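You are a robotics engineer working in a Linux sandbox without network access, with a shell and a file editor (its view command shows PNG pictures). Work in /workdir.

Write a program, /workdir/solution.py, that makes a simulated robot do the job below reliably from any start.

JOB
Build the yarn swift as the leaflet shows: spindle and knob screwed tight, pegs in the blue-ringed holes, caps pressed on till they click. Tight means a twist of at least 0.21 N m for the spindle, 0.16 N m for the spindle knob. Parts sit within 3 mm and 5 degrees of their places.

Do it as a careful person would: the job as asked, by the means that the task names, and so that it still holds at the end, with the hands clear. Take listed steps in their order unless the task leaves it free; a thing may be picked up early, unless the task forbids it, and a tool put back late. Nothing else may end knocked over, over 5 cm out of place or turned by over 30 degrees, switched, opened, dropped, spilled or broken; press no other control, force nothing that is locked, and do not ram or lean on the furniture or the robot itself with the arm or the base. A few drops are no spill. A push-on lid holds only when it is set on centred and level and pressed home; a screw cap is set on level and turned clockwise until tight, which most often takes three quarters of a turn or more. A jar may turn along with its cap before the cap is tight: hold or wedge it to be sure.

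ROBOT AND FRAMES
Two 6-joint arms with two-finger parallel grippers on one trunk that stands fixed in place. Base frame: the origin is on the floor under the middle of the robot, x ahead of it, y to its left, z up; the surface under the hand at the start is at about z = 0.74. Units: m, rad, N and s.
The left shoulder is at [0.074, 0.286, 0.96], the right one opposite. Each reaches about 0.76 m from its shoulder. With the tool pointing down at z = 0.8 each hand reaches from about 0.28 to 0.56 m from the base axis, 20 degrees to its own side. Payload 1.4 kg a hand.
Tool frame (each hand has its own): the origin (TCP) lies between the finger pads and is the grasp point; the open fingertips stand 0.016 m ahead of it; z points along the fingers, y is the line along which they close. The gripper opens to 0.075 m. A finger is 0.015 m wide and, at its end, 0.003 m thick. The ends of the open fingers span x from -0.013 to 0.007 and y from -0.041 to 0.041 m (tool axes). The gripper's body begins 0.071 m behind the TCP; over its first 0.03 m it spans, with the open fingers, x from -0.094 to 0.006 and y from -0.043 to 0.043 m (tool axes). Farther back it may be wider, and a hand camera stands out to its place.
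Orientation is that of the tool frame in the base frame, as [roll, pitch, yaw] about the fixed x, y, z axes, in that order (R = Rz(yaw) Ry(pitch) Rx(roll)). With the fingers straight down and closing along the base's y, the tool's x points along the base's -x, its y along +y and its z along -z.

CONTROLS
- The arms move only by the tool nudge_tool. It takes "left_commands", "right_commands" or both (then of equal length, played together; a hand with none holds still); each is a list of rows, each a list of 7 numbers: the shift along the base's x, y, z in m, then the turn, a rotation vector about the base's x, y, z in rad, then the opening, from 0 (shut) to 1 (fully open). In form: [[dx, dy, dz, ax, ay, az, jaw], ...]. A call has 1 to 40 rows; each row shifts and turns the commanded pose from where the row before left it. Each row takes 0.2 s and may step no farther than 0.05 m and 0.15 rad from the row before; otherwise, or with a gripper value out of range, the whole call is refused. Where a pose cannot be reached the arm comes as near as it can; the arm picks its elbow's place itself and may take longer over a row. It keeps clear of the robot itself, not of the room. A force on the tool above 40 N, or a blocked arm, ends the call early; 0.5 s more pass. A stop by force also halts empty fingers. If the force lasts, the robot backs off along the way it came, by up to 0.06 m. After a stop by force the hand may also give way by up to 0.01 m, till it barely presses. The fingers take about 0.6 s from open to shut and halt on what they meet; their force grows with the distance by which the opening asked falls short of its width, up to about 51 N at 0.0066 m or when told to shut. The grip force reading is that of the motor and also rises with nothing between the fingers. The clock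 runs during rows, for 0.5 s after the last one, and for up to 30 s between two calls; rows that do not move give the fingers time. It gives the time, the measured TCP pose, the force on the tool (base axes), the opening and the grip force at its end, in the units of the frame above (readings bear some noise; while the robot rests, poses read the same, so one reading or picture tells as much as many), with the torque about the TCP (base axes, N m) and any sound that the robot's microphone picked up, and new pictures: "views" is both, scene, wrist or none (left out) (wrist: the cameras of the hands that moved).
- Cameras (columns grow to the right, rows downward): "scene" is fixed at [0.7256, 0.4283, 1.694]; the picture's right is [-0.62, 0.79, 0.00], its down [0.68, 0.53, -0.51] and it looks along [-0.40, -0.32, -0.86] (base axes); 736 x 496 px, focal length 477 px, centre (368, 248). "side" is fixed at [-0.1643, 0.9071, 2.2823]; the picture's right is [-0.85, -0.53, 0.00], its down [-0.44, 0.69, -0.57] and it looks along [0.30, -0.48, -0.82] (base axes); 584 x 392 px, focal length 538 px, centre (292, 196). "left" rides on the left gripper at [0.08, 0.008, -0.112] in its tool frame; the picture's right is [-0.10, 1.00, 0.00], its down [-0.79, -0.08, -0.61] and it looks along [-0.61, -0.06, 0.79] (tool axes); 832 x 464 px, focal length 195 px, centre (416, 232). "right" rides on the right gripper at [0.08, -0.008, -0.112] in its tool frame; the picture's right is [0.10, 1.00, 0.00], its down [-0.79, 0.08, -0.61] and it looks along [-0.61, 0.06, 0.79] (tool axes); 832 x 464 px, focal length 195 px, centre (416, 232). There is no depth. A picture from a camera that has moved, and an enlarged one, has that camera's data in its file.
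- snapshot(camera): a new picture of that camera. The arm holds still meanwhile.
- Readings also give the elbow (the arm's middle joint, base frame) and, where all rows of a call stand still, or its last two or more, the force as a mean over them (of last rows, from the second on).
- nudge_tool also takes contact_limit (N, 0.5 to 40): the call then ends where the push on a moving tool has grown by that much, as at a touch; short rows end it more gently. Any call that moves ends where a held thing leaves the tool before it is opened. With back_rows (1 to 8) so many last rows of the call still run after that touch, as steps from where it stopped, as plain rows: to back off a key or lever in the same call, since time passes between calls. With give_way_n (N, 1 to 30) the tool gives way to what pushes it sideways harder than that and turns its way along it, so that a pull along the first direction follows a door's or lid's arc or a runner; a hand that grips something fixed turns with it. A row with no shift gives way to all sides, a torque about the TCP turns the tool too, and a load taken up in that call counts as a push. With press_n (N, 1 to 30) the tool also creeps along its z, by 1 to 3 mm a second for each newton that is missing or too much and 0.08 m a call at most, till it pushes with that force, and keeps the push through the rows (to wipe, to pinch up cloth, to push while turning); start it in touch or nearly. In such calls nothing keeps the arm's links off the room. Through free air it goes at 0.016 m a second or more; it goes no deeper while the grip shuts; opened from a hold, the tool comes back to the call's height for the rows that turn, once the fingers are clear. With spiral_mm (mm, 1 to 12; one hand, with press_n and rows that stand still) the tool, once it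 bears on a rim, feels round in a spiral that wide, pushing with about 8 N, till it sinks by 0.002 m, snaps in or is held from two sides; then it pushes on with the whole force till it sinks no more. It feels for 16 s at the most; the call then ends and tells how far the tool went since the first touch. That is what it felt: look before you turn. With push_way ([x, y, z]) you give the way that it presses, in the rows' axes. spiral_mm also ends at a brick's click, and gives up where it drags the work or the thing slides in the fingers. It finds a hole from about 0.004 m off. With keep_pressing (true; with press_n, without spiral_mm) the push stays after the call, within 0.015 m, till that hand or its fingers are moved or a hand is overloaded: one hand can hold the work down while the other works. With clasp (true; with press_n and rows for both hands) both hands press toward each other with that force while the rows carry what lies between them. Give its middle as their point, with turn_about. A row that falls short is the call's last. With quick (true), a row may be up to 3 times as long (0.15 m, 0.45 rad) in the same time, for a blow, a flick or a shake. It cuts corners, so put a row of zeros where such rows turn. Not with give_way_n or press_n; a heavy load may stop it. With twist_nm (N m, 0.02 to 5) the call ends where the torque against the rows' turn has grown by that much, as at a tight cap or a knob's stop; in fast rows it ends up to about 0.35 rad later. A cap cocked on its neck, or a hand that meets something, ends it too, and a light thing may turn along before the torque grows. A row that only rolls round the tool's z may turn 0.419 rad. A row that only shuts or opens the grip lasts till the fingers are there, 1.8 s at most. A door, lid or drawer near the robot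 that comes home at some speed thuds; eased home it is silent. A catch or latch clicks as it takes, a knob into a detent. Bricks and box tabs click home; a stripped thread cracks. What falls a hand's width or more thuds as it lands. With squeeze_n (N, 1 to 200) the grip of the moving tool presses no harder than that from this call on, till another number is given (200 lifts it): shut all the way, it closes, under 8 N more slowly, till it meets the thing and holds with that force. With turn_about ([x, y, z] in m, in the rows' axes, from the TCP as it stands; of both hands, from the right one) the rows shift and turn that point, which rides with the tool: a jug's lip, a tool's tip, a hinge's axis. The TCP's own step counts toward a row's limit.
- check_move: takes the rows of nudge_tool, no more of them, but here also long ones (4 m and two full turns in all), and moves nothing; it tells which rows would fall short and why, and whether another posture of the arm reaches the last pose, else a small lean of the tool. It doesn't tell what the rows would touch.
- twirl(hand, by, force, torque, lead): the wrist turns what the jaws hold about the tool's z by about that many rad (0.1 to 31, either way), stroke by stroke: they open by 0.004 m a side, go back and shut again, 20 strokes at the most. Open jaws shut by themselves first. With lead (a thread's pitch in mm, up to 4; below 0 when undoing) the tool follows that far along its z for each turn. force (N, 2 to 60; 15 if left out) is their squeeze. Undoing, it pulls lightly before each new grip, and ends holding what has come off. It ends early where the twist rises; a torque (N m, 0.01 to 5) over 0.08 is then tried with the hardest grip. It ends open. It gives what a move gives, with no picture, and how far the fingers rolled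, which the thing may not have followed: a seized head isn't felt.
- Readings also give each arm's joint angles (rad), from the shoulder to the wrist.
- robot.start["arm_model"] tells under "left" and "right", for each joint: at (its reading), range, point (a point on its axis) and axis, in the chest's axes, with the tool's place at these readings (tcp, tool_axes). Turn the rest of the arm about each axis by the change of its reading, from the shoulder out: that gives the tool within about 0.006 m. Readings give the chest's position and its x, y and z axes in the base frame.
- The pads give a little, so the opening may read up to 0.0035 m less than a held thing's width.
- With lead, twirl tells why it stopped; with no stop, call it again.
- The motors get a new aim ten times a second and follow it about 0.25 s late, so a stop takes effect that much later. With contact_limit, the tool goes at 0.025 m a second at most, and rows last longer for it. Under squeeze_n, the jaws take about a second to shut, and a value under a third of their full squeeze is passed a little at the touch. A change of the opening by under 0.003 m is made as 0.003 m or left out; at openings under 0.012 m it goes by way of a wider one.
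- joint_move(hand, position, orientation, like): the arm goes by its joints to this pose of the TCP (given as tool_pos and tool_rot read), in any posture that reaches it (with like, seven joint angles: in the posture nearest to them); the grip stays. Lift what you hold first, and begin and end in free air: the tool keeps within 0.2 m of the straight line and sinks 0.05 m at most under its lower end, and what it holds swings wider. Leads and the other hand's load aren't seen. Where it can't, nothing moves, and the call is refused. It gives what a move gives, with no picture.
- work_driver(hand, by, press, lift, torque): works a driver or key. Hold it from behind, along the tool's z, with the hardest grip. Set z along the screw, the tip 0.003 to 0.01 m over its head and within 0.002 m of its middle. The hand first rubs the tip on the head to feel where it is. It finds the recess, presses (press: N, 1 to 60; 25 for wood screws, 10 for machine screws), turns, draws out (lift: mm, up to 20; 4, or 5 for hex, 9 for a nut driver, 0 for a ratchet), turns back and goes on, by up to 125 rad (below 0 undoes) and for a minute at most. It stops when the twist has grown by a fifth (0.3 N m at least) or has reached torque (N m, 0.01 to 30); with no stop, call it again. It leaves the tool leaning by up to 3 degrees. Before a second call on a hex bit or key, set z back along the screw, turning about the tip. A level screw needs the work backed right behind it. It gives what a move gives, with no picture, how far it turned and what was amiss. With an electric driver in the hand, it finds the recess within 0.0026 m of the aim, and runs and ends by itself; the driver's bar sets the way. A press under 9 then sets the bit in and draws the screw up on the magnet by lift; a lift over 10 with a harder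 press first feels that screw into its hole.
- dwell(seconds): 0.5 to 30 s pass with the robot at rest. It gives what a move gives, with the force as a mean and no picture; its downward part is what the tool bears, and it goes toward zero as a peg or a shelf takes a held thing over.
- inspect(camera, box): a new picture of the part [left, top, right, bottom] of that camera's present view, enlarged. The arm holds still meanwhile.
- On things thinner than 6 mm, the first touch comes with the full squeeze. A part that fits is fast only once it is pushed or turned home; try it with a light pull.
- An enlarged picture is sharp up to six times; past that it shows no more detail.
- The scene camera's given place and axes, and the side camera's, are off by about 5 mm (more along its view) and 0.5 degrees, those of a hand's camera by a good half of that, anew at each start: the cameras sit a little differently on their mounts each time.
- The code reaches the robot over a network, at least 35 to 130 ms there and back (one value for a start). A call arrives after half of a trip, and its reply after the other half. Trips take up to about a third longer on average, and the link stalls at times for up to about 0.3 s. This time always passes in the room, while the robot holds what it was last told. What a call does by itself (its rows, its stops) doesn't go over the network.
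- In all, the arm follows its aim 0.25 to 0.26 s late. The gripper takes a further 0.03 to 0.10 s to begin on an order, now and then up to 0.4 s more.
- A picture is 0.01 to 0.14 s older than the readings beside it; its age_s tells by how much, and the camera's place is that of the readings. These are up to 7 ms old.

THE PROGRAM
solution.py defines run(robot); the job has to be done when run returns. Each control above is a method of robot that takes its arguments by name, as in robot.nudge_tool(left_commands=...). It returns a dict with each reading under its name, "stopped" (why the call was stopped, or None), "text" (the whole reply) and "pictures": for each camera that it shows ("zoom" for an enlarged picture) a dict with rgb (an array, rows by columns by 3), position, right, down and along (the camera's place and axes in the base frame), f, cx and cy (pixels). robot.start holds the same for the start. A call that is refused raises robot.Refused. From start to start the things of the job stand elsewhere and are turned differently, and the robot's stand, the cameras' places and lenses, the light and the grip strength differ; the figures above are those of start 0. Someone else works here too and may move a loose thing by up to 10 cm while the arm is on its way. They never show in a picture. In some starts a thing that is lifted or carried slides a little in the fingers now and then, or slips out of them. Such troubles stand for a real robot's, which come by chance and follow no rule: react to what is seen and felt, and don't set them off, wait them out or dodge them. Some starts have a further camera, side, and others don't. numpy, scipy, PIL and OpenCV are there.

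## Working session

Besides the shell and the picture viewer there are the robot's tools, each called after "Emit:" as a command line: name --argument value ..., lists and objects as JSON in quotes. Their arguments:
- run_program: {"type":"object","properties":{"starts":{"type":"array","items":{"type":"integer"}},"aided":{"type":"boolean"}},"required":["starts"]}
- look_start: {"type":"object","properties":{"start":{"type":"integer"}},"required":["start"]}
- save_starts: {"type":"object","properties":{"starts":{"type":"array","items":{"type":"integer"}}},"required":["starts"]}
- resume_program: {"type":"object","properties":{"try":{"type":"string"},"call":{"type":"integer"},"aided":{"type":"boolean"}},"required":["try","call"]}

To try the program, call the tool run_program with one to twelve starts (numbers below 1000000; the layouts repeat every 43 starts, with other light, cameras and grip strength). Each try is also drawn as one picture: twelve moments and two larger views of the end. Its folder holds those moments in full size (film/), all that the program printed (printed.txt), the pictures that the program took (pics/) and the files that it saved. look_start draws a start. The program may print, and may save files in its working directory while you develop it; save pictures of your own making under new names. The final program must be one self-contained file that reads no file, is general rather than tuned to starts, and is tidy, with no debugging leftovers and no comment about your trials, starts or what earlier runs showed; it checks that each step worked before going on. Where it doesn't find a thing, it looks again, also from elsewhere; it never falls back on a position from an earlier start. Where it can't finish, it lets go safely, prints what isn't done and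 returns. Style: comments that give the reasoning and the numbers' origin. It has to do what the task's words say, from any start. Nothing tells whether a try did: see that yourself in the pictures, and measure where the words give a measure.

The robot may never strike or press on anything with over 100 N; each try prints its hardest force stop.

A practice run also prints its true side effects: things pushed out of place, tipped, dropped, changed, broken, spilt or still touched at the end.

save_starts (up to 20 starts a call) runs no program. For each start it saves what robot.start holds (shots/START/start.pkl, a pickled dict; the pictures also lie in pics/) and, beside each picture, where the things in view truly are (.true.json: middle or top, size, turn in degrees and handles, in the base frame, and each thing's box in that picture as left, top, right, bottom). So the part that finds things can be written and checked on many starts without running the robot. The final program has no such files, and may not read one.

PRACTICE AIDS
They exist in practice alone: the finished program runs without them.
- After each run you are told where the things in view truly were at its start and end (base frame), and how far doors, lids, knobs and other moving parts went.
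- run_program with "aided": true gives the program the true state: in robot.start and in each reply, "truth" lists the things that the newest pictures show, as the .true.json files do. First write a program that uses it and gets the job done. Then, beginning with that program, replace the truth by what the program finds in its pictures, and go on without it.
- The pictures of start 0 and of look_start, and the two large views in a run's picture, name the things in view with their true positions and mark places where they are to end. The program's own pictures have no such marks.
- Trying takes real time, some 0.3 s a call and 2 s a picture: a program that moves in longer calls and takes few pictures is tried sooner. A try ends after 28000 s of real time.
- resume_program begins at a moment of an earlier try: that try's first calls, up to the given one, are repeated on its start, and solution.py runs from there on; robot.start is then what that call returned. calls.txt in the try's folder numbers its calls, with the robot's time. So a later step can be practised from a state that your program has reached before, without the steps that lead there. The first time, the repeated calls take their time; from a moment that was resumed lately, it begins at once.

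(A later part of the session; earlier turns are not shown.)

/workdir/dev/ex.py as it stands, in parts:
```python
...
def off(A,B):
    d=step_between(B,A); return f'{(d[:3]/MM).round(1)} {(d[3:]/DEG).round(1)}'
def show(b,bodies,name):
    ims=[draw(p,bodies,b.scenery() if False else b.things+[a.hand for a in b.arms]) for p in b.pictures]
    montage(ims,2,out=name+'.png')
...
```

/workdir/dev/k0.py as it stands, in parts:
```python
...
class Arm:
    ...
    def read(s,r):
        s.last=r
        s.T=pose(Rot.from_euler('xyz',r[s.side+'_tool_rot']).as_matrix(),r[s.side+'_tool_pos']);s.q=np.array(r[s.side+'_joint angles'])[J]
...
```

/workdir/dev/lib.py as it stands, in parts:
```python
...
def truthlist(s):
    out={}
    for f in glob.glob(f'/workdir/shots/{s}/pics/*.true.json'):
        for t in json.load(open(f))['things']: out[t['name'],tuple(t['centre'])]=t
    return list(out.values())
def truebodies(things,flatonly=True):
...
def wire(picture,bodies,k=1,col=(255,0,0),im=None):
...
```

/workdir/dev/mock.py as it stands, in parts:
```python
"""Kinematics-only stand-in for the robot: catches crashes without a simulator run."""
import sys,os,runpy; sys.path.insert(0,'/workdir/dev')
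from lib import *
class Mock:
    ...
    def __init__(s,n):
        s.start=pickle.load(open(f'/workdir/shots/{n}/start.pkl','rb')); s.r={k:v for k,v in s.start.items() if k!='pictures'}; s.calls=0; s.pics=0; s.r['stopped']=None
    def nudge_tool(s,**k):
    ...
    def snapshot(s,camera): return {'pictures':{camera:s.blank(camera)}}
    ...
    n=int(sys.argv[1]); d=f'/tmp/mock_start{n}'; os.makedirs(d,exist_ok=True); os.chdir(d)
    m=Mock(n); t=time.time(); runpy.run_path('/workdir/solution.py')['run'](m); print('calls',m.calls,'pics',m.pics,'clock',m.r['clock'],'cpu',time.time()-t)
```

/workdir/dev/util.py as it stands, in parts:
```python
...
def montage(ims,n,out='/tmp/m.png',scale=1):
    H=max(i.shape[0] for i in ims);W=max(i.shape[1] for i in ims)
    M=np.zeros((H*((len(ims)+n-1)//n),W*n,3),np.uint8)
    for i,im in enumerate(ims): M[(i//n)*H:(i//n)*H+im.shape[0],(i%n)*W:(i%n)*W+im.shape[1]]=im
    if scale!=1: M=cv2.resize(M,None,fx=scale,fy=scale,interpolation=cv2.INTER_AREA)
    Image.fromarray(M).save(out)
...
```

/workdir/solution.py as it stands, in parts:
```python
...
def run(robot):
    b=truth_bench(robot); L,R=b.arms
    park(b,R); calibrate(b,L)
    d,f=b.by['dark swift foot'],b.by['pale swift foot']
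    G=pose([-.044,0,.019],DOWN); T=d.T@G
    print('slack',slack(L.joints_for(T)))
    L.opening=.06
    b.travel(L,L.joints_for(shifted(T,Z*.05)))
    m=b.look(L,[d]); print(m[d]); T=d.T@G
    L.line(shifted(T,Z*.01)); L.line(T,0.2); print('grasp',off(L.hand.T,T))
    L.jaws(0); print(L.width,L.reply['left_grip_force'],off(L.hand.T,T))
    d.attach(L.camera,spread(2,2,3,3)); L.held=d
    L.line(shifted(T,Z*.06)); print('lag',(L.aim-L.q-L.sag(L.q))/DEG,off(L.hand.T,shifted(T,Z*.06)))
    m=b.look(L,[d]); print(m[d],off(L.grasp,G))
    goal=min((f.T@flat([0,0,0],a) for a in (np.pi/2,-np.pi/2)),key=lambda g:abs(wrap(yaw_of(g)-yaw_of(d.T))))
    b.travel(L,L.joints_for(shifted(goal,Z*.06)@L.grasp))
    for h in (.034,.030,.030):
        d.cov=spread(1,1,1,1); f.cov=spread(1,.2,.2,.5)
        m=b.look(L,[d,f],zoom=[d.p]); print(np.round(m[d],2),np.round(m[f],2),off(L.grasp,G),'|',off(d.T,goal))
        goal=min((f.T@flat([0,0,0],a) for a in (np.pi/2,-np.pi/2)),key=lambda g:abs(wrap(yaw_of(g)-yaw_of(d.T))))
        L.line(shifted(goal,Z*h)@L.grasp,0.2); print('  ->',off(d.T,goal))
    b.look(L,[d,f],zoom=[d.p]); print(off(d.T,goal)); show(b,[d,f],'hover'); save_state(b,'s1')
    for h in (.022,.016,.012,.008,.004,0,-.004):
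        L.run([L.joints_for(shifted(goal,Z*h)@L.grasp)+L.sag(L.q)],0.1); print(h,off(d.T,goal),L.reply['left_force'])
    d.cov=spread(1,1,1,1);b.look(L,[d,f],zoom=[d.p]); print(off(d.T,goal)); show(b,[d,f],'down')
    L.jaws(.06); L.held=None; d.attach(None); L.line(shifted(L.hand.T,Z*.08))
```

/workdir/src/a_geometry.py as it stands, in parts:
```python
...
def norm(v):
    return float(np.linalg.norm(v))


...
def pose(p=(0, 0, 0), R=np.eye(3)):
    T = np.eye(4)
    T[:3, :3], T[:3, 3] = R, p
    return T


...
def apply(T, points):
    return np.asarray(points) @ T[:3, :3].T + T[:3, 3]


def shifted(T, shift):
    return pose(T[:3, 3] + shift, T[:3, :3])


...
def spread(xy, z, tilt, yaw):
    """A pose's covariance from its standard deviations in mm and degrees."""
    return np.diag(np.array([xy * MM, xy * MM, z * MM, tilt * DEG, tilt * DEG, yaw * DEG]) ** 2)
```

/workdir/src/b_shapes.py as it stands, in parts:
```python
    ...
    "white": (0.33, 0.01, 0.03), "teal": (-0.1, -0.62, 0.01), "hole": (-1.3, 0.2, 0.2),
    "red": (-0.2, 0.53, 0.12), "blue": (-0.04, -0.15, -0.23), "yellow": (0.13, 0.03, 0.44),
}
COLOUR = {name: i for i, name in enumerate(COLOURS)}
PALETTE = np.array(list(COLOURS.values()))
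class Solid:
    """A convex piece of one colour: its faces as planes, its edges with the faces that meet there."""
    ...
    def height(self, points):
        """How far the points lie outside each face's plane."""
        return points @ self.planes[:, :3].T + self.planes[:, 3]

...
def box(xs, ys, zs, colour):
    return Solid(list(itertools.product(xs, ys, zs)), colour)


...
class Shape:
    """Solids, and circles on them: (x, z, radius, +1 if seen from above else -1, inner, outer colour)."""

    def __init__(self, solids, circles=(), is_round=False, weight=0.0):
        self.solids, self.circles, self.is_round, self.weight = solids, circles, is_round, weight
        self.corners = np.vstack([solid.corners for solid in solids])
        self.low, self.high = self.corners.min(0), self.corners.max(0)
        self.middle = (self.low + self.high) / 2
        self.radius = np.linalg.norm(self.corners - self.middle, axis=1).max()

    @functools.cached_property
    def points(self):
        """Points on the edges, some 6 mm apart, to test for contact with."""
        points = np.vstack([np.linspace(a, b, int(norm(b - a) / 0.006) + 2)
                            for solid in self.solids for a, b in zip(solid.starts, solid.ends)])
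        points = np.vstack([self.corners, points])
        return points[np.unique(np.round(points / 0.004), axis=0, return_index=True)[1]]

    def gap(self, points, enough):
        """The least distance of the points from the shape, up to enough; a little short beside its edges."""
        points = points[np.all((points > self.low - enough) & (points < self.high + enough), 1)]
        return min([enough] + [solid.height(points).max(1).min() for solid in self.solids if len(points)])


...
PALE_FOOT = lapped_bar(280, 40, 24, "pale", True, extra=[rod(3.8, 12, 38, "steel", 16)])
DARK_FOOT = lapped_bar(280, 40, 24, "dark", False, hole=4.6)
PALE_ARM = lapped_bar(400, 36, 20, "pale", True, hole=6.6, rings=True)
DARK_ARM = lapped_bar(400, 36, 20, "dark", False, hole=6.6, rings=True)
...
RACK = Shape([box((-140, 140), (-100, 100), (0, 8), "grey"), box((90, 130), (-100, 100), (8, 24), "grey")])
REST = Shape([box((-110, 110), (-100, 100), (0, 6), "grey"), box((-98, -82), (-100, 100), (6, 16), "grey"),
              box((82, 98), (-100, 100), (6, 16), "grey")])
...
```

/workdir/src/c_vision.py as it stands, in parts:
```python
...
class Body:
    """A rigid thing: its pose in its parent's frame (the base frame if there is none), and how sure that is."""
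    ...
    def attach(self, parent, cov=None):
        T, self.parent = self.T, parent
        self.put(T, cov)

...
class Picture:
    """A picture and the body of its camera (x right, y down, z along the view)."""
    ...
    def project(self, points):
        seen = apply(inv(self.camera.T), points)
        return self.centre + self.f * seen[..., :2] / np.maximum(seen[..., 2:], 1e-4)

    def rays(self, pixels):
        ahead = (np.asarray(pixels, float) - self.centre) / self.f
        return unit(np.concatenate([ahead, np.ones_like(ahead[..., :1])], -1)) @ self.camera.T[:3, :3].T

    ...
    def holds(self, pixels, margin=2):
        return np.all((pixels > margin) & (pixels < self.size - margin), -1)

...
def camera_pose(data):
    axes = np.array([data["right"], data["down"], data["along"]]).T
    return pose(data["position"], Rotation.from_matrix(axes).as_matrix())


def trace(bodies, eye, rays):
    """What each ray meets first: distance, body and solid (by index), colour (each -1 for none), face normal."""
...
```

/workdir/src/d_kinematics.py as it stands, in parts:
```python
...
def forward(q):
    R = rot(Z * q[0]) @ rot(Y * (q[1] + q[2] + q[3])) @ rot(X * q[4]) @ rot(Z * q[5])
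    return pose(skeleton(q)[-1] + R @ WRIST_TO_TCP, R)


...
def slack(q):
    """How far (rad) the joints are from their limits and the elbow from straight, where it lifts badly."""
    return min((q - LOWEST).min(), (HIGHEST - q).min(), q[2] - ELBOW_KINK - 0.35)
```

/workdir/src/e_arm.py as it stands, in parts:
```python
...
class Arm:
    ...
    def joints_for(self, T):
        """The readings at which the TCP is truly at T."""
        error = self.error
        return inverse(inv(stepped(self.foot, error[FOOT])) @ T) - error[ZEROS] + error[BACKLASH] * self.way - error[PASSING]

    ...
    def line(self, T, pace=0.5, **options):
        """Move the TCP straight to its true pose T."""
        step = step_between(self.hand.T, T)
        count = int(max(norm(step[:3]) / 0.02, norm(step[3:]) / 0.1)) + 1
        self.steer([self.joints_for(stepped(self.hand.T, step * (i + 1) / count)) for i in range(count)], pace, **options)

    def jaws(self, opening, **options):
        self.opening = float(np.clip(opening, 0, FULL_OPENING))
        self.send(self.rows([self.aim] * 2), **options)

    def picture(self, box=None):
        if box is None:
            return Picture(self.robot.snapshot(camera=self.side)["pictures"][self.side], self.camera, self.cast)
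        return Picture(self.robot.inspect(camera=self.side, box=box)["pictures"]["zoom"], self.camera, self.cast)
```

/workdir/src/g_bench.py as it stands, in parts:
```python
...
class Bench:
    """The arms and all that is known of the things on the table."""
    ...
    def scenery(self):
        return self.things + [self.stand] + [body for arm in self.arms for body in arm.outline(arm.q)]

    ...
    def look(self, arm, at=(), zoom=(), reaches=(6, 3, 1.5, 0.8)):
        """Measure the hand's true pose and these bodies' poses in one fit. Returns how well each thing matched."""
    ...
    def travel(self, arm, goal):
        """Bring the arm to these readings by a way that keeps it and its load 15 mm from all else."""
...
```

View /tmp/m.png

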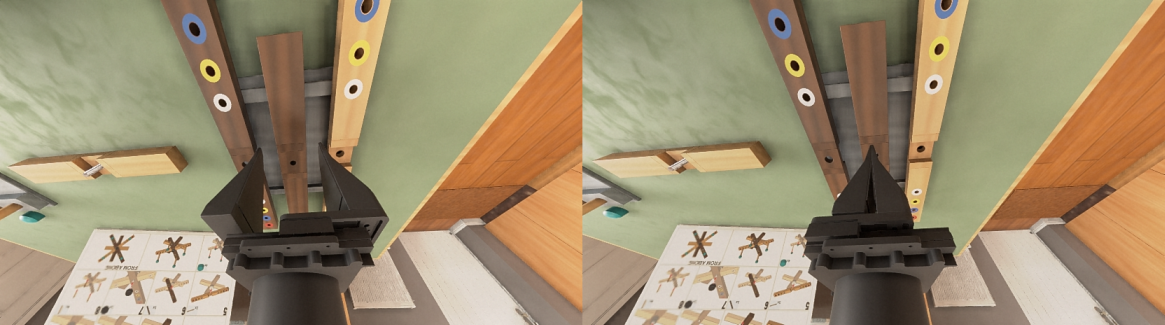

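```bash
cd /workdir; cat >> dev/ex.py <<'EOF'
_ti=Arm.take_in
def _take(s,r):
    _ti(s,r)
    extra=[l for l in r['text'].split('\n')[1:] if not l.startswith(('left_','right_','chest ','clock')) and 'joints allow' not in l and l.strip()]
    if r.get('stopped') or extra: print('   !',round(r['clock']),r.get('stopped'),'|'.join(extra)[:300])
Arm.take_in=_take
EOF
python3 - <<'EOF'
s=open('/workdir/solution.py').read()
a=s.index("    G=pose(");b=s.index("    m=b.look(L,[d]); print(m[d],off(L.grasp,G))")
s=s[:a]+'''    G=pose([-.044,0,.018],DOWN); T=d.T@G
    L.opening=.06
    b.travel(L,L.joints_for(shifted(T,Z*.05)))
    for k in range(3):
        m=b.look(L,[d],reaches=(12,6,3,1.5)); print(m[d]); T=d.T@G
        L.line(shifted(T,Z*.01)); L.line(T,0.2); print('grasp',off(L.hand.T,T))
        L.jaws(0); print(L.width,L.reply['left_grip_force'],off(L.hand.T,T)); T0=d.T
        d.attach(L.camera,spread(2,2,3,3)); L.held=d
        L.line(shifted(T,Z*.015),.2); print(L.width,'lag',(L.aim-L.q-L.sag(L.q))/DEG)
        m=b.look(L,[d]); print(m[d],off(L.grasp,G)); show(b,[d],'lift%d'%k)
        L.line(shifted(T,Z*.06)); print(L.width,'lag',(L.aim-L.q-L.sag(L.q))/DEG)
        if L.width>.03: break
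        d.attach(None); d.put(T0,spread(5,.3,.3,3)); L.held=None; L.jaws(.06)
'''+s[b:]
open('/workdir/solution.py','w').write(s)
EOF
python3 -c "
import sys; sys.path.insert(0,'dev')
from lib import *
for s in range(20):
    t={x['name']:x for x in truthlist(s)}
    print(s,[(t[n]['centre'][:2],t[n]['yaw'],t[n]['tilt']) if n in t else None for n in ('pale swift foot','dark swift foot','pale swift arm')],t['bar rest']['centre'][:2] if 'bar rest' in t else '')
"
```

```text
0 [([0.365, -0.01], -90.0, 0), ([0.37, 0.325], 0.0, 0), ([0.37, 0.397], 0.0, 0)] 
1 [([0.515, 0.04], -90.0, 0), ([0.52, 0.375], 0.0, 0), ([0.52, 0.447], 0.0, 0)] 
2 [([0.415, -0.01], -90.0, 0), ([0.42, 0.325], 0.0, 0), ([0.42, 0.397], 0.0, 0)] [0.42, 0.325]
3 [([0.365, 0.09], -90.0, 0), ([0.37, 0.425], 0.0, 0), ([0.37, 0.497], 0.0, 0)] 
4 [([0.435, -0.015], 176.0, 0), ([0.47, 0.275], 0.0, 0), ([0.47, 0.347], 0.0, 0)] [0.47, 0.275]
5 [([0.465, 0.09], -90.0, 0), ([0.514, 0.436], -176.0, 0), ([0.47, 0.497], 0.0, 0)] 
6 [([0.415, 0.04], -90.0, 0), ([0.42, 0.375], 0.0, 0), ([0.452, 0.504], 4.0, 28)] [0.42, 0.375]
7 [([0.485, 0.032], 178.0, 0), ([0.47, 0.375], 0.0, 0), ([0.47, 0.447], 0.0, 0)] [0.47, 0.375]
8 [([0.351, 0.142], 8.0, 0), ([0.37, 0.475], 0.0, 0), ([0.425, 0.621], -154.0, 3)] [0.37, 0.475]
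9 [([0.415, 0.04], -90.0, 0), ([0.42, 0.375], 0.0, 0), ([0.504, 0.489], -1.0, 36)] 
10 [([0.336, 0.037], -172.0, 0), ([0.37, 0.375], 0.0, 0), ([0.37, 0.447], 0.0, 0)] 
11 [([0.465, 0.09], -90.0, 0), ([0.47, 0.425], 0.0, 0), ([0.47, 0.497], 0.0, 0)] 
12 [([0.415, -0.01], -90.0, 0), ([0.42, 0.325], 0.0, 0), ([0.475, 0.465], 168.0, 0)] 
13 [([0.365, 0.04], -90.0, 0), ([0.37, 0.375], 0.0, 0), ([0.437, 0.507], 179.0, 0)] 
14 [([0.415, -0.06], -90.0, 0), ([0.42, 0.275], 0.0, 0), ([0.445, 0.368], -178.0, 0)] 
15 [([0.365, 0.14], -90.0, 0), ([0.37, 0.475], 0.0, 0), ([0.37, 0.547], 0.0, 0)] 
16 [([0.465, 0.04], -90.0, 0), ([0.47, 0.375], 0.0, 0), ([0.47, 0.447], 0.0, 0)] [0.47, 0.375]
17 [([0.415, -0.01], -90.0, 0), ([0.42, 0.325], 0.0, 0), ([0.482, 0.467], 157.0, 0)] [0.42, 0.325]
18 [([0.465, 0.04], -90.0, 0), ([0.47, 0.375], 0.0, 0), ([0.521, 0.471], -176.0, 0)] [0.47, 0.375]
19 [([0.515, -0.06], -90.0, 0), ([0.52, 0.275], 0.0, 0), ([0.52, 0.347], 0.0, 0)] 
```

Emit:
run_program --starts '[0,2]' --aided true

```text
start 0: the program ran to its end; ended at 48 s after 41 calls; force stops 0; side effects: none; picture: runs/011_start0/film.png
truly, at the start (base frame, m): pale swift foot middle [0.365, -0.01, 0.759], turned -90.0 degrees; dark swift foot middle [0.37, 0.325, 0.768], turned 0.0 degrees; nylon bush middle [0.212, -0.336, 0.754], turned 84.0 degrees; pale swift arm middle [0.37, 0.397, 0.766], turned 0.0 degrees; dark swift arm middle [0.37, 0.253, 0.766], turned 0.0 degrees; skein peg middle [0.44, -0.27, 0.808], turned -90.0 degrees; skein peg middle [0.44, -0.32, 0.808], turned -90.0 degrees; skein peg middle [0.44, -0.37, 0.808], turned -90.0 degrees; skein peg middle [0.44, -0.42, 0.808], turned -90.0 degrees; spindle middle [0.298, -0.422, 0.759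], turned -65.0 degrees; spindle knob middle [0.208, -0.41, 0.759], turned -136.0 degrees; peg cap middle [0.37, -0.275, 0.758], turned -90.0 degrees; peg cap middle [0.397, -0.34, 0.758], turned 114.0 degrees; peg cap middle [0.505, -0.353, 0.75], turned -41.0 degrees; peg cap middle [0.338, -0.326, 0.758], turned -131.0 degrees; peg rack middle [0.33, -0.345, 0.752], turned -90.0 degrees
truly, at the end (base frame, m): pale swift foot middle [0.365, -0.01, 0.759], turned -90.0 degrees; dark swift foot middle [0.365, -0.01, 0.752], turned -1.0 degrees; nylon bush middle [0.212, -0.336, 0.754], turned 84.0 degrees; pale swift arm middle [0.37, 0.397, 0.766], turned 0.0 degrees; dark swift arm middle [0.37, 0.253, 0.766], turned 0.0 degrees; skein peg middle [0.44, -0.27, 0.808], turned -90.0 degrees; skein peg middle [0.44, -0.32, 0.808], turned -90.0 degrees; skein peg middle [0.44, -0.37, 0.808], turned -90.0 degrees; skein peg middle [0.44, -0.42, 0.808], turned -90.0 degrees; spindle middle [0.298, -0.422, 0.759], turned -65.0 degrees; spindle knob middle [0.208, -0.41, 0.759], turned -136.0 degrees; peg cap middle [0.37, -0.275, 0.758], turned -90.0 degrees; peg cap middle [0.397, -0.34, 0.758], turned 114.0 degrees; peg cap middle [0.505, -0.353, 0.75], turned -41.0 degrees; peg cap middle [0.338, -0.326, 0.758], turned -131.0 degrees; peg rack middle [0.33, -0.345, 0.752], turned -90.0 degrees
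(np.float64(0.9890710382513661), 183)
grasp [-0.7  0.6  0.1] [ 0.1  0.1 -0.2]
0.0395 51.0 [-1.5  0.4 -1.1] [-0.1  0.4  0.1]
0.0395 lag [-0.12 -0.96 -0.04 -0.12 -0.13 -0.16]
(np.float64(0.9696969696969697), 132) [-1.9 -0.3 -0.4] [-0.3 -0.   0.5]
0.0395 lag [-0.3  -0.65 -0.37  0.1  -0.15  0.01]
(np.float64(0.9692307692307692), 130) [-1.9 -0.4 -0.3] [-0.8 -0.1  0.5]
[  0.89 187.  ] [  0.99 152.  ] [-2.1 -0.5 -0.5] [-1.2  0.8  0.5] | [-0.3  1.6 61.5] [ 0.3 -0.7 -0.3]
  -> [-0.5  0.4 35.5] [ 0.1 -0.2  0.2]
[  0.91 186.  ] [  0.99 160.  ] [-2.1 -0.4 -0.6] [-1.7  0.9  0.5] | [-0.4  0.6 35.2] [ 0.7 -0.3  0.2]
  -> [-0.9 -1.3 30.6] [-0.3 -0.  -0. ]
[  0.89 184.  ] [  1. 161.] [-2.1 -0.4 -0.6] [-2.   0.9  0.5] | [-0.1 -0.8 30.8] [ 0.1 -0.   0.1]
  -> [-0.1 -0.8 30. ] [ 0.  -0.   0.1]
[-0.  -0.7 29.9] [ 0.2 -0.   0.1]
0.022 [ 1.7 -1.9 26.2] [-0.3 -0.5  0.1] [0.0, 0.0, -0.8]
0.016 [ 1.9 -2.4 25.2] [-0.5 -0.7  0.2] [-0.1, 0.6, 2.0]
0.012 [ 2.1 -2.3 24.9] [-0.5 -0.7  0.2] [-2.6, 1.5, 4.3]
0.008 [ 2.1 -2.6 24.8] [-0.5 -0.7  0.2] [-1.9, 1.6, 4.2]
0.004 [ 2.  -2.6 24.4] [-0.5 -0.7  0.2] [-2.3, 2.7, 7.7]
0 [ 2.  -2.7 24.2] [-0.5 -0.8  0.2] [-2.2, 1.3, 9.0]
-0.004 [ 2.2 -2.6 24. ] [-0.5 -0.8  0.2] [-2.3, 0.3, 9.6]
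[ 2.5 -2.5 25.2] [-0.2 -0.8  0.2]

start 2: the program ran to its end; ended at 50 s after 41 calls; force stops 0; side effects: none; picture: runs/011_start2/film.png
truly, at the start (base frame, m): pale swift foot middle [0.415, -0.01, 0.759], turned -90.0 degrees; dark swift foot middle [0.42, 0.325, 0.768], turned 0.0 degrees; nylon bush middle [0.264, -0.246, 0.754], turned 63.0 degrees; pale swift arm middle [0.42, 0.397, 0.766], turned 0.0 degrees; dark swift arm middle [0.42, 0.253, 0.766], turned 0.0 degrees; skein peg middle [0.49, -0.27, 0.808], turned -90.0 degrees; skein peg middle [0.49, -0.32, 0.808], turned -90.0 degrees; skein peg middle [0.49, -0.37, 0.808], turned -90.0 degrees; skein peg middle [0.49, -0.42, 0.808], turned -90.0 degrees; spindle middle [0.338, -0.506, 0.752], turned -116.0 degrees; spindle knob middle [0.261, -0.361, 0.759], turned -123.0 degrees; peg cap middle [0.42, -0.275, 0.758], turned -90.0 degrees; peg cap middle [0.45, -0.348, 0.758], turned 11.0 degrees; peg cap middle [0.536, -0.469, 0.75], turned 101.0 degrees; peg cap middle [0.355, -0.315, 0.758], turned -90.0 degrees; bar rest middle [0.42, 0.325, 0.748], turned -90.0 degrees
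truly, at the end (base frame, m): pale swift foot middle [0.415, -0.01, 0.759], turned -90.0 degrees; dark swift foot middle [0.415, -0.01, 0.752], turned 0.0 degrees; nylon bush middle [0.264, -0.246, 0.754], turned 63.0 degrees; pale swift arm middle [0.42, 0.397, 0.766], turned 0.0 degrees; dark swift arm middle [0.42, 0.253, 0.766], turned 0.0 degrees; skein peg middle [0.49, -0.27, 0.808], turned -90.0 degrees; skein peg middle [0.49, -0.32, 0.808], turned -90.0 degrees; skein peg middle [0.49, -0.37, 0.808], turned -90.0 degrees; skein peg middle [0.49, -0.42, 0.808], turned -90.0 degrees; spindle middle [0.338, -0.506, 0.752], turned -116.0 degrees; spindle knob middle [0.261, -0.361, 0.759], turned -123.0 degrees; peg cap middle [0.42, -0.275, 0.758], turned -90.0 degrees; peg cap middle [0.45, -0.348, 0.758], turned 11.0 degrees; peg cap middle [0.536, -0.469, 0.75], turned 101.0 degrees; peg cap middle [0.355, -0.315, 0.758], turned -90.0 degrees; peg rack middle [0.38, -0.345, 0.752], turned -90.0 degrees
(np.float64(0.9736842105263158), 190)
grasp [-0.2 -0.1 -0.8] [ 0.   0.1 -0.1]
0.0397 54.1 [-0.3  0.1 -1. ] [-0.1  0.  -0.1]
0.0397 lag [ 0.2  -0.67 -0.54  0.26 -0.08 -0.15]
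(np.float64(0.8819444444444444), 144) [-1.3  0.2 -0.5] [-1.  -0.7 -0.1]
0.0397 lag [ 0.23 -0.82 -0.14 -0.05  0.04  0.16]
(np.float64(0.8633093525179856), 139) [-1.4  0.2 -0.2] [-1.9 -1.  -0.1]
[  0.85 188.  ] [  1. 157.] [-1.5  0.  -0.6] [-1.7  0.2 -0.2] | [ 2.3  2.3 59.7] [-0.1 -1.2 -0.1]
  -> [ 0.7  0.3 35.7] [-0.  -0.3  0.1]
[  0.87 188.  ] [  0.99 167.  ] [-1.5 -0.  -1. ] [-2.   0.3 -0.2] | [ 1.3  1.1 35.9] [ 0.3 -0.4  0.2]
  -> [ 1.   0.2 31.6] [ 0.  -0.3 -0. ]
[  0.89 181.  ] [  0.99 167.  ] [-1.5 -0.  -1.1] [-2.3  0.4 -0.3] | [ 1.1  0.7 31.4] [ 0.3 -0.3  0.1]
  -> [ 0.9  0.9 31.2] [ 0.3 -0.2  0.1]
[ 0.9  1.  31.2] [ 0.5 -0.2  0.1]
0.022 [ 1.3  0.5 27.6] [ 0.  -0.4  0.1] [3.1, -2.4, -1.7]
0.016 [ 2.2 -0.6 25. ] [-0.1 -0.6  0.1] [-1.2, 2.3, 3.1]
0.012 [ 2.1 -0.8 24.9] [-0.1 -0.6  0. ] [-0.6, 1.7, 2.5]
0.008 [ 2.1 -1.1 25.2] [-0.2 -0.7  0. ] [1.9, -1.1, 3.7]
0.004 [ 2.4 -0.2 24.9] [-0.2 -0.6  0.1] [-2.2, 0.3, 7.2]
0 [ 2.  -0.7 24.8] [-0.2 -0.6  0.1] [1.0, -1.1, 8.6]
-0.004 [ 2.3 -0.6 25. ] [-0.2 -0.7  0.1] [0.4, -0.1, 9.1]
[ 2.3 -0.4 24.9] [-0.1 -0.6  0.1]
```

View /workdir/runs/011_start2/down.png

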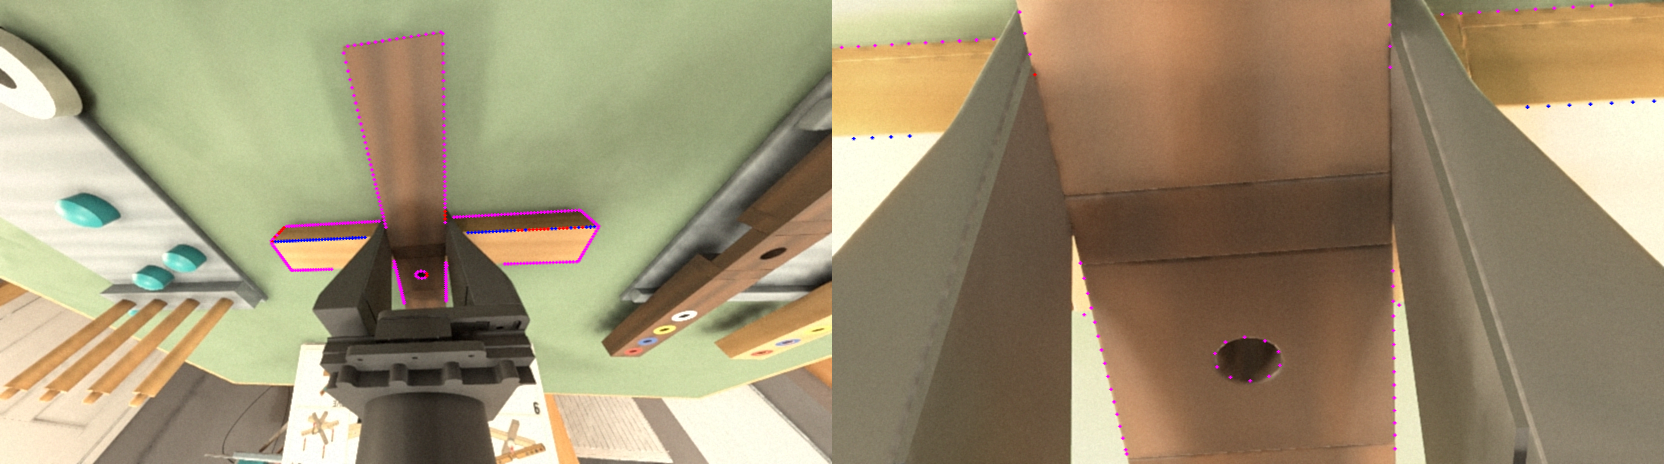

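```bash
cd /workdir
python3 - <<'EOF'
s=open('src/b_shapes.py').read()
s=s.replace('''

@functools.cache
def hand_shape''','''TABLE = Shape([box((-386, 386), (-626, 626), (-20, 0), "mat"), box((-398, 398), (-638, 638), (-20, -0.3), "pale")])
LEAFLET = Shape([Solid([(x + back, y, z) for x, z in ((0, 0), (150, 262)) for back in (0, 5) for y in (-210, 210)], "paper"),
                 box((0, 190), (-210, 210), (0, 4), "paper")])


@functools.cache
def hand_shape''')
s=s.replace('''"yellow": (0.13, 0.03, 0.44),
''','''"yellow": (0.13, 0.03, 0.44),
    "paper": (0.25, 0.04, 0.09),
''')
s=s.replace('''    def gap(self, points, enough):''','''    @functools.cached_property
    def filling(self):
        """Points spread evenly through the shape, and their colours."""
        points = np.random.default_rng(0).uniform(self.low, self.high, (20000, 3))
        inside = np.array([solid.height(points).max(1) < 0 for solid in self.solids])
        chosen = np.flatnonzero(inside.any(0))[:int(np.clip(self.radius / MM * 2, 100, 1500))]
        return points[chosen], np.array([solid.colour for solid in self.solids])[inside.argmax(0)[chosen]]

    def gap(self, points, enough):''')
open('src/b_shapes.py','w').write(s)
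EOF
cat > src/f_search.py <<'EOF'


# ---------------------------------------------------------------- finding things anywhere in a picture

TABLE_TOP = 0.74


class Evidence:
    """For each pixel and colour: how much better that colour suits the pixel than what is known to lie there."""

    def __init__(self, picture, scenery, stride=2):
        self.picture, self.stride = picture, stride
        size = picture.size // stride
        tones = picture.tones(cv2.resize(picture.rgb[:size[1] * stride, :size[0] * stride], size, interpolation=cv2.INTER_AREA))
        pixels = (np.stack(np.meshgrid(*map(np.arange, size)), -1).reshape(-1, 2) + 0.5) * stride
        self.depth, owner, _, known, _ = trace(scenery, picture.camera.p, picture.rays(pixels))
        known = known.reshape(tones.shape[:2])

        # Exposure differs from picture to picture; the mat and the grey plates give its level.
        level = tones[..., 0] - PALETTE[:, 0][known]
        misfit = np.sum(((tones[..., None, 1:] - PALETTE[:, 1:]) / (0.045 + 0.25 * np.abs(PALETTE[:, 1:]))) ** 2, -1)
        plain = [(misfit[..., COLOUR[name]] < 3) & (known == COLOUR[name]) for name in ("mat", "grey")]
        plain = plain[0] | plain[1] if (plain[0] | plain[1]).sum() > 100 else misfit[..., COLOUR["mat"]] < 3
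        tones[..., 0] -= np.median(level[plain]) if plain.any() else np.median(level)
        misfit += ((tones[..., :1] - PALETTE[:, 0]) / 0.22) ** 2
        self.cost = np.log1p(misfit / 3).astype(np.float32)
        standing = np.take_along_axis(self.cost, known[..., None], -1)
        self.gain = np.where(known[..., None] < 0, 0, np.clip(np.minimum(standing, 2.0) - self.cost, -1, 1))

    def at(self, points, colours):
        pixels = self.picture.project(points)
        column, row = np.moveaxis((pixels.clip(0, self.picture.size - self.stride) / self.stride).astype(int), -1, 0)
        return self.gain[row, column, colours] * self.picture.holds(pixels, 0)


def support(views, shape, middles, turns):
    """How well the shape's colours are borne out, for each pair of a place of its middle and a turn."""
    points, colours = shape.filling
    points = middles[:, None] + (points - shape.middle) @ turns.transpose(0, 2, 1)
    return np.mean([view.at(points, colours).mean(1) for view in views], 0)


def likely_poses(views, shape, turns, floors, count, random, near=None):
    """Distinct poses in which the shape, turned like this and resting on one of these floors, suits the views."""
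    step = np.clip(np.sort(shape.high - shape.low)[1] / 3, 0.006, 0.06)
    grid = np.stack(np.meshgrid(np.arange(0.1, 1.0, step), np.arange(-0.8, 0.8, step)), -1).reshape(-1, 2)
    if near is not None:
        grid = grid[np.linalg.norm(grid - near[0][:2], axis=1) < near[1]]
    colour = np.bincount(shape.filling[1]).argmax()
    heights = -((shape.corners - shape.middle) @ turns.transpose(0, 2, 1))[..., 2].min(1)
    trials = []
    for floor in floors:
        places = np.c_[grid, np.broadcast_to(floor(grid) if callable(floor) else floor, len(grid))]
        around = random.normal(0, shape.radius / 4, (24, 3)) * [1, 1, 0] + Z * heights.mean()
        promise = np.mean([view.at(places[:, None] + around, colour).clip(0).mean(1) for view in views], 0)
        places = places[np.argsort(-promise)[:6000 // len(turns) + 100]]
        trials += [(places + Z * height, np.broadcast_to(turn, (len(places), 3, 3))) for turn, height in zip(turns, heights)]
    scores = np.concatenate([support(views, shape, *trial) for trial in trials])
    middles, turns = (np.concatenate(part) for part in zip(*trials))
    poses = []
    while len(poses) < count and scores.max() > 0:
        best = scores.argmax()
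        middle, turn = middles[best], turns[best]
        scores[(np.linalg.norm(middles - middle, axis=1) < max(2 * step, shape.radius / 3))] = 0
        for size in (1, 0.6, 0.3):
            tries = middle + random.normal(0, step * size * 0.6, (80, 3)) * [1, 1, 0]
            spins = Rotation.from_rotvec(random.normal(0, size * 0.05, (80, 1)) * Z).as_matrix() @ turn
            score = support(views, shape, tries, spins)
            top = np.argsort(-score)[:6]
            middle, turn = tries[top].mean(0), Rotation.from_matrix(spins[top]).mean().as_matrix()
        poses.append((score[top].mean(), pose(middle - turn @ shape.middle, turn)))
    return poses


def yaws(first, last, step):
    return np.array([rot(Z * a * DEG) for a in np.arange(first, last + 0.1, step)])
EOF
cat > /tmp/t.py <<'EOF'
import sys; sys.path.insert(0,'/workdir/dev')
from ex import *
from mock import Mock
ims=[]
for s in range(20):
    t0=time.time();r=Mock(s); b=Bench(r); tr={t['name']:t for t in truthlist(s)}; TB={t.name:t for t in truebodies(truthlist(s))}
    d=r.start['pictures']['scene']; cam=Body('cam',None,camera_pose(d),cov=spread(6,6,.6,.6)); p=Picture(d,cam)
    out=f'{s:2d}'
    def find(name,shape,turns,floors,cov,count=3,reaches=(14,7,3,1.5),ev=None):
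        ev=ev or Evidence(p,b.scenery())
        best=None
        for sc,T in likely_poses([ev],shape,turns,floors,count,b.random):
            body=Body(name,shape,T,cov=cov)
            m=fit([p],[body],[body],b.scenery()+[body],reaches)[body]
            q=sc*m[0]
            if best is None or q>best[0]: best=(q,sc,m,body)
        if best is None: return ' %s:none'%name
        b.things.append(best[3]); e=''
        if name in TB: e=int(norm(best[3].middle-TB[name].middle)*1000)
        return ' | %s %.2f %.2f/%d %s'%(name.replace('swift ','')[:8],best[1],best[2][0],best[2][1],e)
    floor=Body('floor',Shape([box((-3000,3000),(-3000,3000),(0,10),'grey')]))
    ev=Evidence(p,b.scenery()+[floor]); k=ev.gain[...,0]!=0; ev.gain[...,0]=np.clip(2*(1.3-ev.cost[...,0]),-1,1)*k
    b.things.append(floor)
    out+=find('table',TABLE,yaws(0,0,1),[0.72],spread(30,.3,.05,2),1,(40,20,10,5),ev)
    b.things[-1].cov=spread(20,.3,.05,.5); fit([p],b.things[1:],[cam,b.things[-1]],b.scenery(),(10,5,3))
    out+=find('leaflet',LEAFLET,yaws(-40,40,8),[.74],spread(20,1,.3,5),2,(30,15,7,3))
    for n,sh in (('dark swift arm',DARK_ARM),('pale swift arm',PALE_ARM),('dark swift foot',DARK_FOOT),('pale swift foot',PALE_FOOT)):
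        out+=find(n,sh,yaws(0,175,5),[.74,.756],spread(15,2,1,4))
    out+=find('peg rack',RACK,yaws(-10,10,5),[.74],spread(15,.3,.1,4),3,(20,10,5,2))
    out+=find('bar rest',REST,yaws(-10,10,5),[.74],spread(15,.3,.1,4),3,(20,10,5,2))
    print(out,'%.0fs'%(time.time()-t0))
    ims.append(wire(p,b.things[1:]))
montage(ims[:12],4,scale=.55)
EOF
python3 /tmp/t.py
```

```text
 0 | table 0.44 0.34/229  | leaflet 0.82 0.92/273  | dark arm 0.73 0.72/278 17 | pale arm 0.82 0.66/346 16 | dark foo 1.00 0.91/129 17 | pale foo 0.95 0.95/119 15 | peg rack 0.40 0.30/122 46 bar rest:none 4s
 1 | table 0.51 0.36/354  | leaflet 0.81 0.67/500  | dark arm 0.83 0.74/265 10 | pale arm 0.77 0.51/200 32 | dark foo 0.98 0.66/76 35 | pale foo 0.97 1.00/124 11 | peg rack 0.54 0.63/175 12 bar rest:none 4s
 2 | table 0.50 0.40/308  | leaflet 0.09 0.39/143  | dark arm 0.96 0.16/202 994 | pale arm 0.61 0.68/385 17 | dark foo 0.99 0.17/89 1147 | pale foo 0.92 0.88/146 336 | peg rack 0.27 0.67/87 13 | bar rest 0.00 0.00/0 532 4s
 3 | table 0.46 0.58/295  | leaflet 0.22 0.13/272  | dark arm 0.84 0.21/207 83 | pale arm 0.73 0.56/242 7 | dark foo 0.87 0.08/126 453 | pale foo 0.94 0.99/73 4 | peg rack 0.47 0.50/163 1 | bar rest 0.16 0.14/129 601 4s
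 4 | table 0.53 0.41/312  | leaflet 0.23 0.20/138  | dark arm 0.80 0.10/342 457 | pale arm 0.72 0.00/223 519 | dark foo 0.99 0.99/168 18 | pale foo 0.78 0.97/122 5 | peg rack 0.55 0.50/145 7 bar rest:none 4s
 5 | table 0.62 0.26/416  | leaflet 0.57 0.58/216  | dark arm 0.76 0.06/277 602 | pale arm 0.81 0.04/228 316 | dark foo 0.74 0.06/84 1014 | pale foo 0.70 0.02/47 681 | peg rack 0.55 0.93/163 7 | bar rest 0.07 0.30/23 223 4s
 6 | table 0.55 0.30/420  | leaflet 0.76 0.61/141  | dark arm 1.00 0.01/255 416 | pale arm 0.87 0.01/256  | dark foo 1.00 0.02/112 393 | pale foo 0.79 0.65/162 268 | peg rack 0.57 0.39/126 10 | bar rest 0.09 0.22/107 92 5s
 7 | table 0.57 0.41/359  | leaflet 0.67 0.83/287  | dark arm 0.88 0.71/268 9 | pale arm 0.75 0.48/228 33 | dark foo 1.00 0.57/86 29 | pale foo 0.76 0.99/124 7 | peg rack 0.44 0.91/181 8 bar rest:none 5s
 8 | table 0.35 0.56/220  | leaflet 0.26 0.09/175  | dark arm 0.86 0.67/286 10 | pale arm 0.84 0.53/216  | dark foo 0.95 0.85/94 30 | pale foo 0.97 0.97/137 9 | peg rack 0.57 0.76/198 7 | bar rest 0.01 0.47/34 764 5s
 9 | table 0.59 0.31/386  | leaflet 0.58 0.61/461  | dark arm 0.83 0.20/261 1125 | pale arm 0.87 0.48/357  | dark foo 0.90 0.24/74 1182 | pale foo 0.92 0.97/109 7 | peg rack 0.34 0.73/128 12 | bar rest 0.21 0.28/101 6 5s
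10 | table 0.24 0.34/262  | leaflet 0.79 0.52/200  | dark arm 0.78 0.30/269 958 | pale arm 0.53 0.29/119 443 | dark foo 0.53 0.06/64 618 | pale foo 0.54 0.22/136 288 | peg rack 0.65 0.64/131 33 | bar rest 0.10 0.48/31 311 5s
11 | table 0.36 0.48/234  | leaflet 0.42 0.48/236  | dark arm 0.96 0.30/370 481 | pale arm 0.87 0.01/260 413 | dark foo 0.97 0.16/164 571 | pale foo 0.87 0.78/140 331 | peg rack 0.45 0.42/172 16 | bar rest 0.01 0.31/35 674 5s
12 | table 0.48 0.43/280  | leaflet 0.57 0.91/264  | dark arm 0.87 0.00/246 535 | pale arm 0.60 0.74/289 205 | dark foo 0.99 0.98/119 10 | pale foo 0.85 0.95/101 11 | peg rack 0.48 0.59/198 14 | bar rest 0.00 0.33/12 618 5s
13 | table 0.51 0.50/211  | leaflet 0.68 0.67/422  | dark arm 0.69 0.46/227 29 | pale arm 0.54 0.25/179 180 | dark foo 0.86 0.98/82 28 | pale foo 0.93 0.99/117 9 | peg rack 0.51 0.74/197 7 bar rest:none 4s
14 | table 0.53 0.34/401  | leaflet 0.80 0.59/398  | dark arm 0.95 0.02/102 568 | pale arm 0.92 0.00/100 506 | dark foo 0.92 0.23/52 67 | pale foo 0.95 0.95/112 4 | peg rack 0.50 0.27/218 48 bar rest:none 4s
15 | table 0.42 0.44/122  | leaflet 0.55 0.43/299  | dark arm 0.73 0.82/307 9 | pale arm 0.61 0.75/280 28 | dark foo 0.99 0.99/131 9 | pale foo 0.94 0.97/146 8 | peg rack 0.42 0.61/168 6 | bar rest 0.00 0.00/12 472 5s
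16 | table 0.36 0.26/237  | leaflet 0.54 0.48/125  | dark arm 0.98 0.01/100 613 | pale arm 0.74 0.02/120 399 | dark foo 0.96 0.31/78 60 | pale foo 0.51 0.05/64 765 | peg rack 0.30 0.21/168 3 | bar rest 0.22 0.38/47 210 4s
17 | table 0.53 0.36/343  | leaflet 0.15 0.46/145  | dark arm 0.86 0.02/164 540 | pale arm 0.94 0.03/119 511 | dark foo 0.96 1.00/79 33 | pale foo 0.89 0.99/109 9 | peg rack 0.31 0.76/214 10 | bar rest 0.00 0.00/0 784 4s
18 | table 0.60 0.38/457  | leaflet 0.67 0.48/231  | dark arm 0.98 0.08/173 1161 | pale arm 0.90 0.01/145 1316 | dark foo 0.90 0.89/82 17 | pale foo 0.87 0.98/110 18 | peg rack 0.33 0.29/79 23 bar rest:none 4s
19 | table 0.54 0.32/515  | leaflet 0.82 0.63/190  | dark arm 0.96 0.23/249 401 | pale arm 0.76 0.81/258 15 | dark foo 0.99 0.98/100 15 | pale foo 0.94 0.99/98 22 | peg rack 0.47 0.38/97 17 bar rest:none 4s
```

View /tmp/m.png

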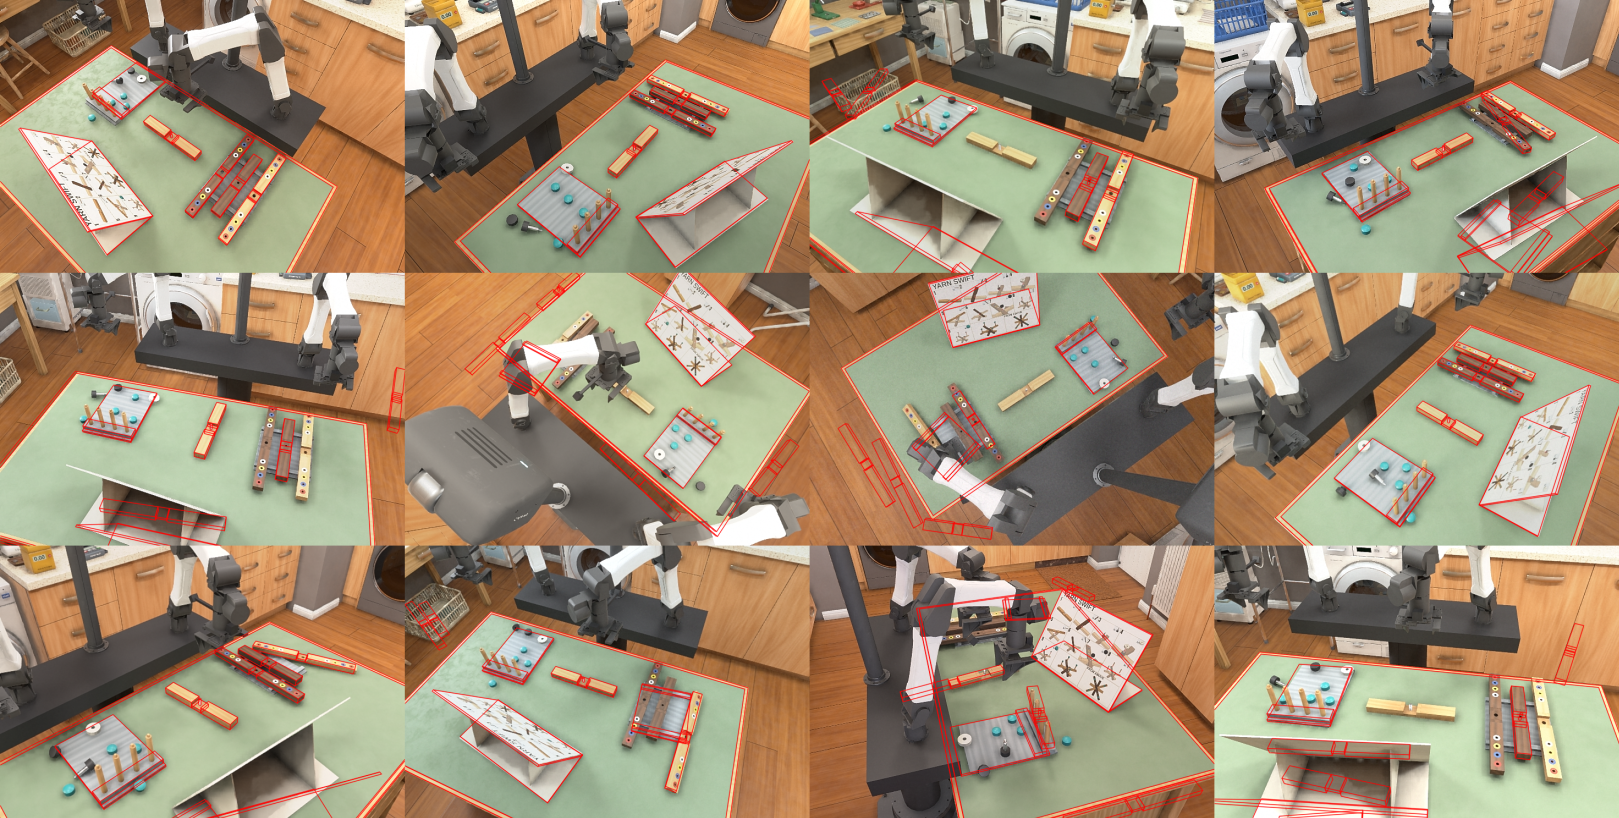

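```bash
cd /workdir; cat > solution.py <<'EOF'
import sys; sys.path.insert(0,'/workdir/dev')
from ex import *
PARKED=np.array([1.0,-0.25,2.0,1.25,0,0])
VIEWS=np.array([[0.0,-0.25,1.85,1.2,0,0],[0.15,0.45,1.3,1.2,0.3,1.5],[-0.2,0.4,1.4,1.25,-0.3,-1.5],[-0.8,0.0,1.75,0.9,0,0.6]])
def run(robot):
    b=Bench(robot); log={'start':robot.start,'views':[]}
    M={'left':np.ones(6),'right':np.array([-1,1,1,1,-1,-1])}
    for arm in b.arms: b.travel(arm,PARKED*M[arm.side])
    log['scene']=robot.snapshot(camera='scene')['pictures']['scene']; log['parked']=[a.q for a in b.arms]
    for arm in b.arms:
        for v in VIEWS:
            b.travel(arm,v*M[arm.side])
            log['views'].append((arm.side,{k:v for k,v in arm.reply.items() if k not in('pictures','truth')},robot.snapshot(camera=arm.side)['pictures'][arm.side]))
        b.travel(arm,PARKED*M[arm.side])
    pickle.dump(log,open('log.pkl','wb'))
if __name__=='__main__':
    for q in [PARKED,*VIEWS]: T=forward(q); print(T[:3,3]+[.06,.3,.96],apply(T,[.08,0,-.112])+[.06,.3,.96],T[:3,2],slack(q))
EOF
python3 solution.py; for s in 0 5 10; do python3 dev/mock.py $s | tail -1; done
```

```text
[0.17 0.47 0.99] [0.11 0.39 1.09] [ 0.08  0.12 -0.99] 0.2849999999999999
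[0.3  0.3  1.03] [0.19 0.3  1.11] [ 0.33  0.   -0.94] 0.33499999999999996
[0.49 0.36 0.97] [0.45 0.46 1.05] [ 0.22 -0.27 -0.94] 0.33499999999999996
[0.45 0.23 0.96] [0.41 0.12 1.04] [ 0.14  0.27 -0.95] 0.2849999999999999
[0.32 0.06 1.01] [0.28 0.18 1.08] [ 0.33 -0.34 -0.88] 0.6349999999999999
calls 12 pics 9 clock 44.800000000000004 cpu 0.6048049926757812
calls 12 pics 9 clock 44.20000000000001 cpu 0.6162989139556885
calls 12 pics 9 clock 45.00000000000001 cpu 0.61505126953125
```

```bash
cd /workdir; sed -i 's/\[0.15,0.45,1.3,1.2,0.3,1.5\],\[-0.2,0.4,1.4,1.25,-0.3,-1.5\]/[0.15,0.3,1.45,1.2,0.3,1.5],[-0.2,0.25,1.55,1.25,-0.3,-1.5]/' solution.py; python3 solution.py
```

```text
[0.17 0.47 0.99] [0.11 0.39 1.09] [ 0.08  0.12 -0.99] 0.2849999999999999
[0.3  0.3  1.03] [0.19 0.3  1.11] [ 0.33  0.   -0.94] 0.33499999999999996
[0.45 0.35 0.99] [0.41 0.46 1.07] [ 0.22 -0.27 -0.94] 0.33499999999999996
[0.41 0.24 0.97] [0.38 0.13 1.06] [ 0.14  0.27 -0.95] 0.2849999999999999
[0.32 0.06 1.01] [0.28 0.18 1.08] [ 0.33 -0.34 -0.88] 0.6349999999999999
```

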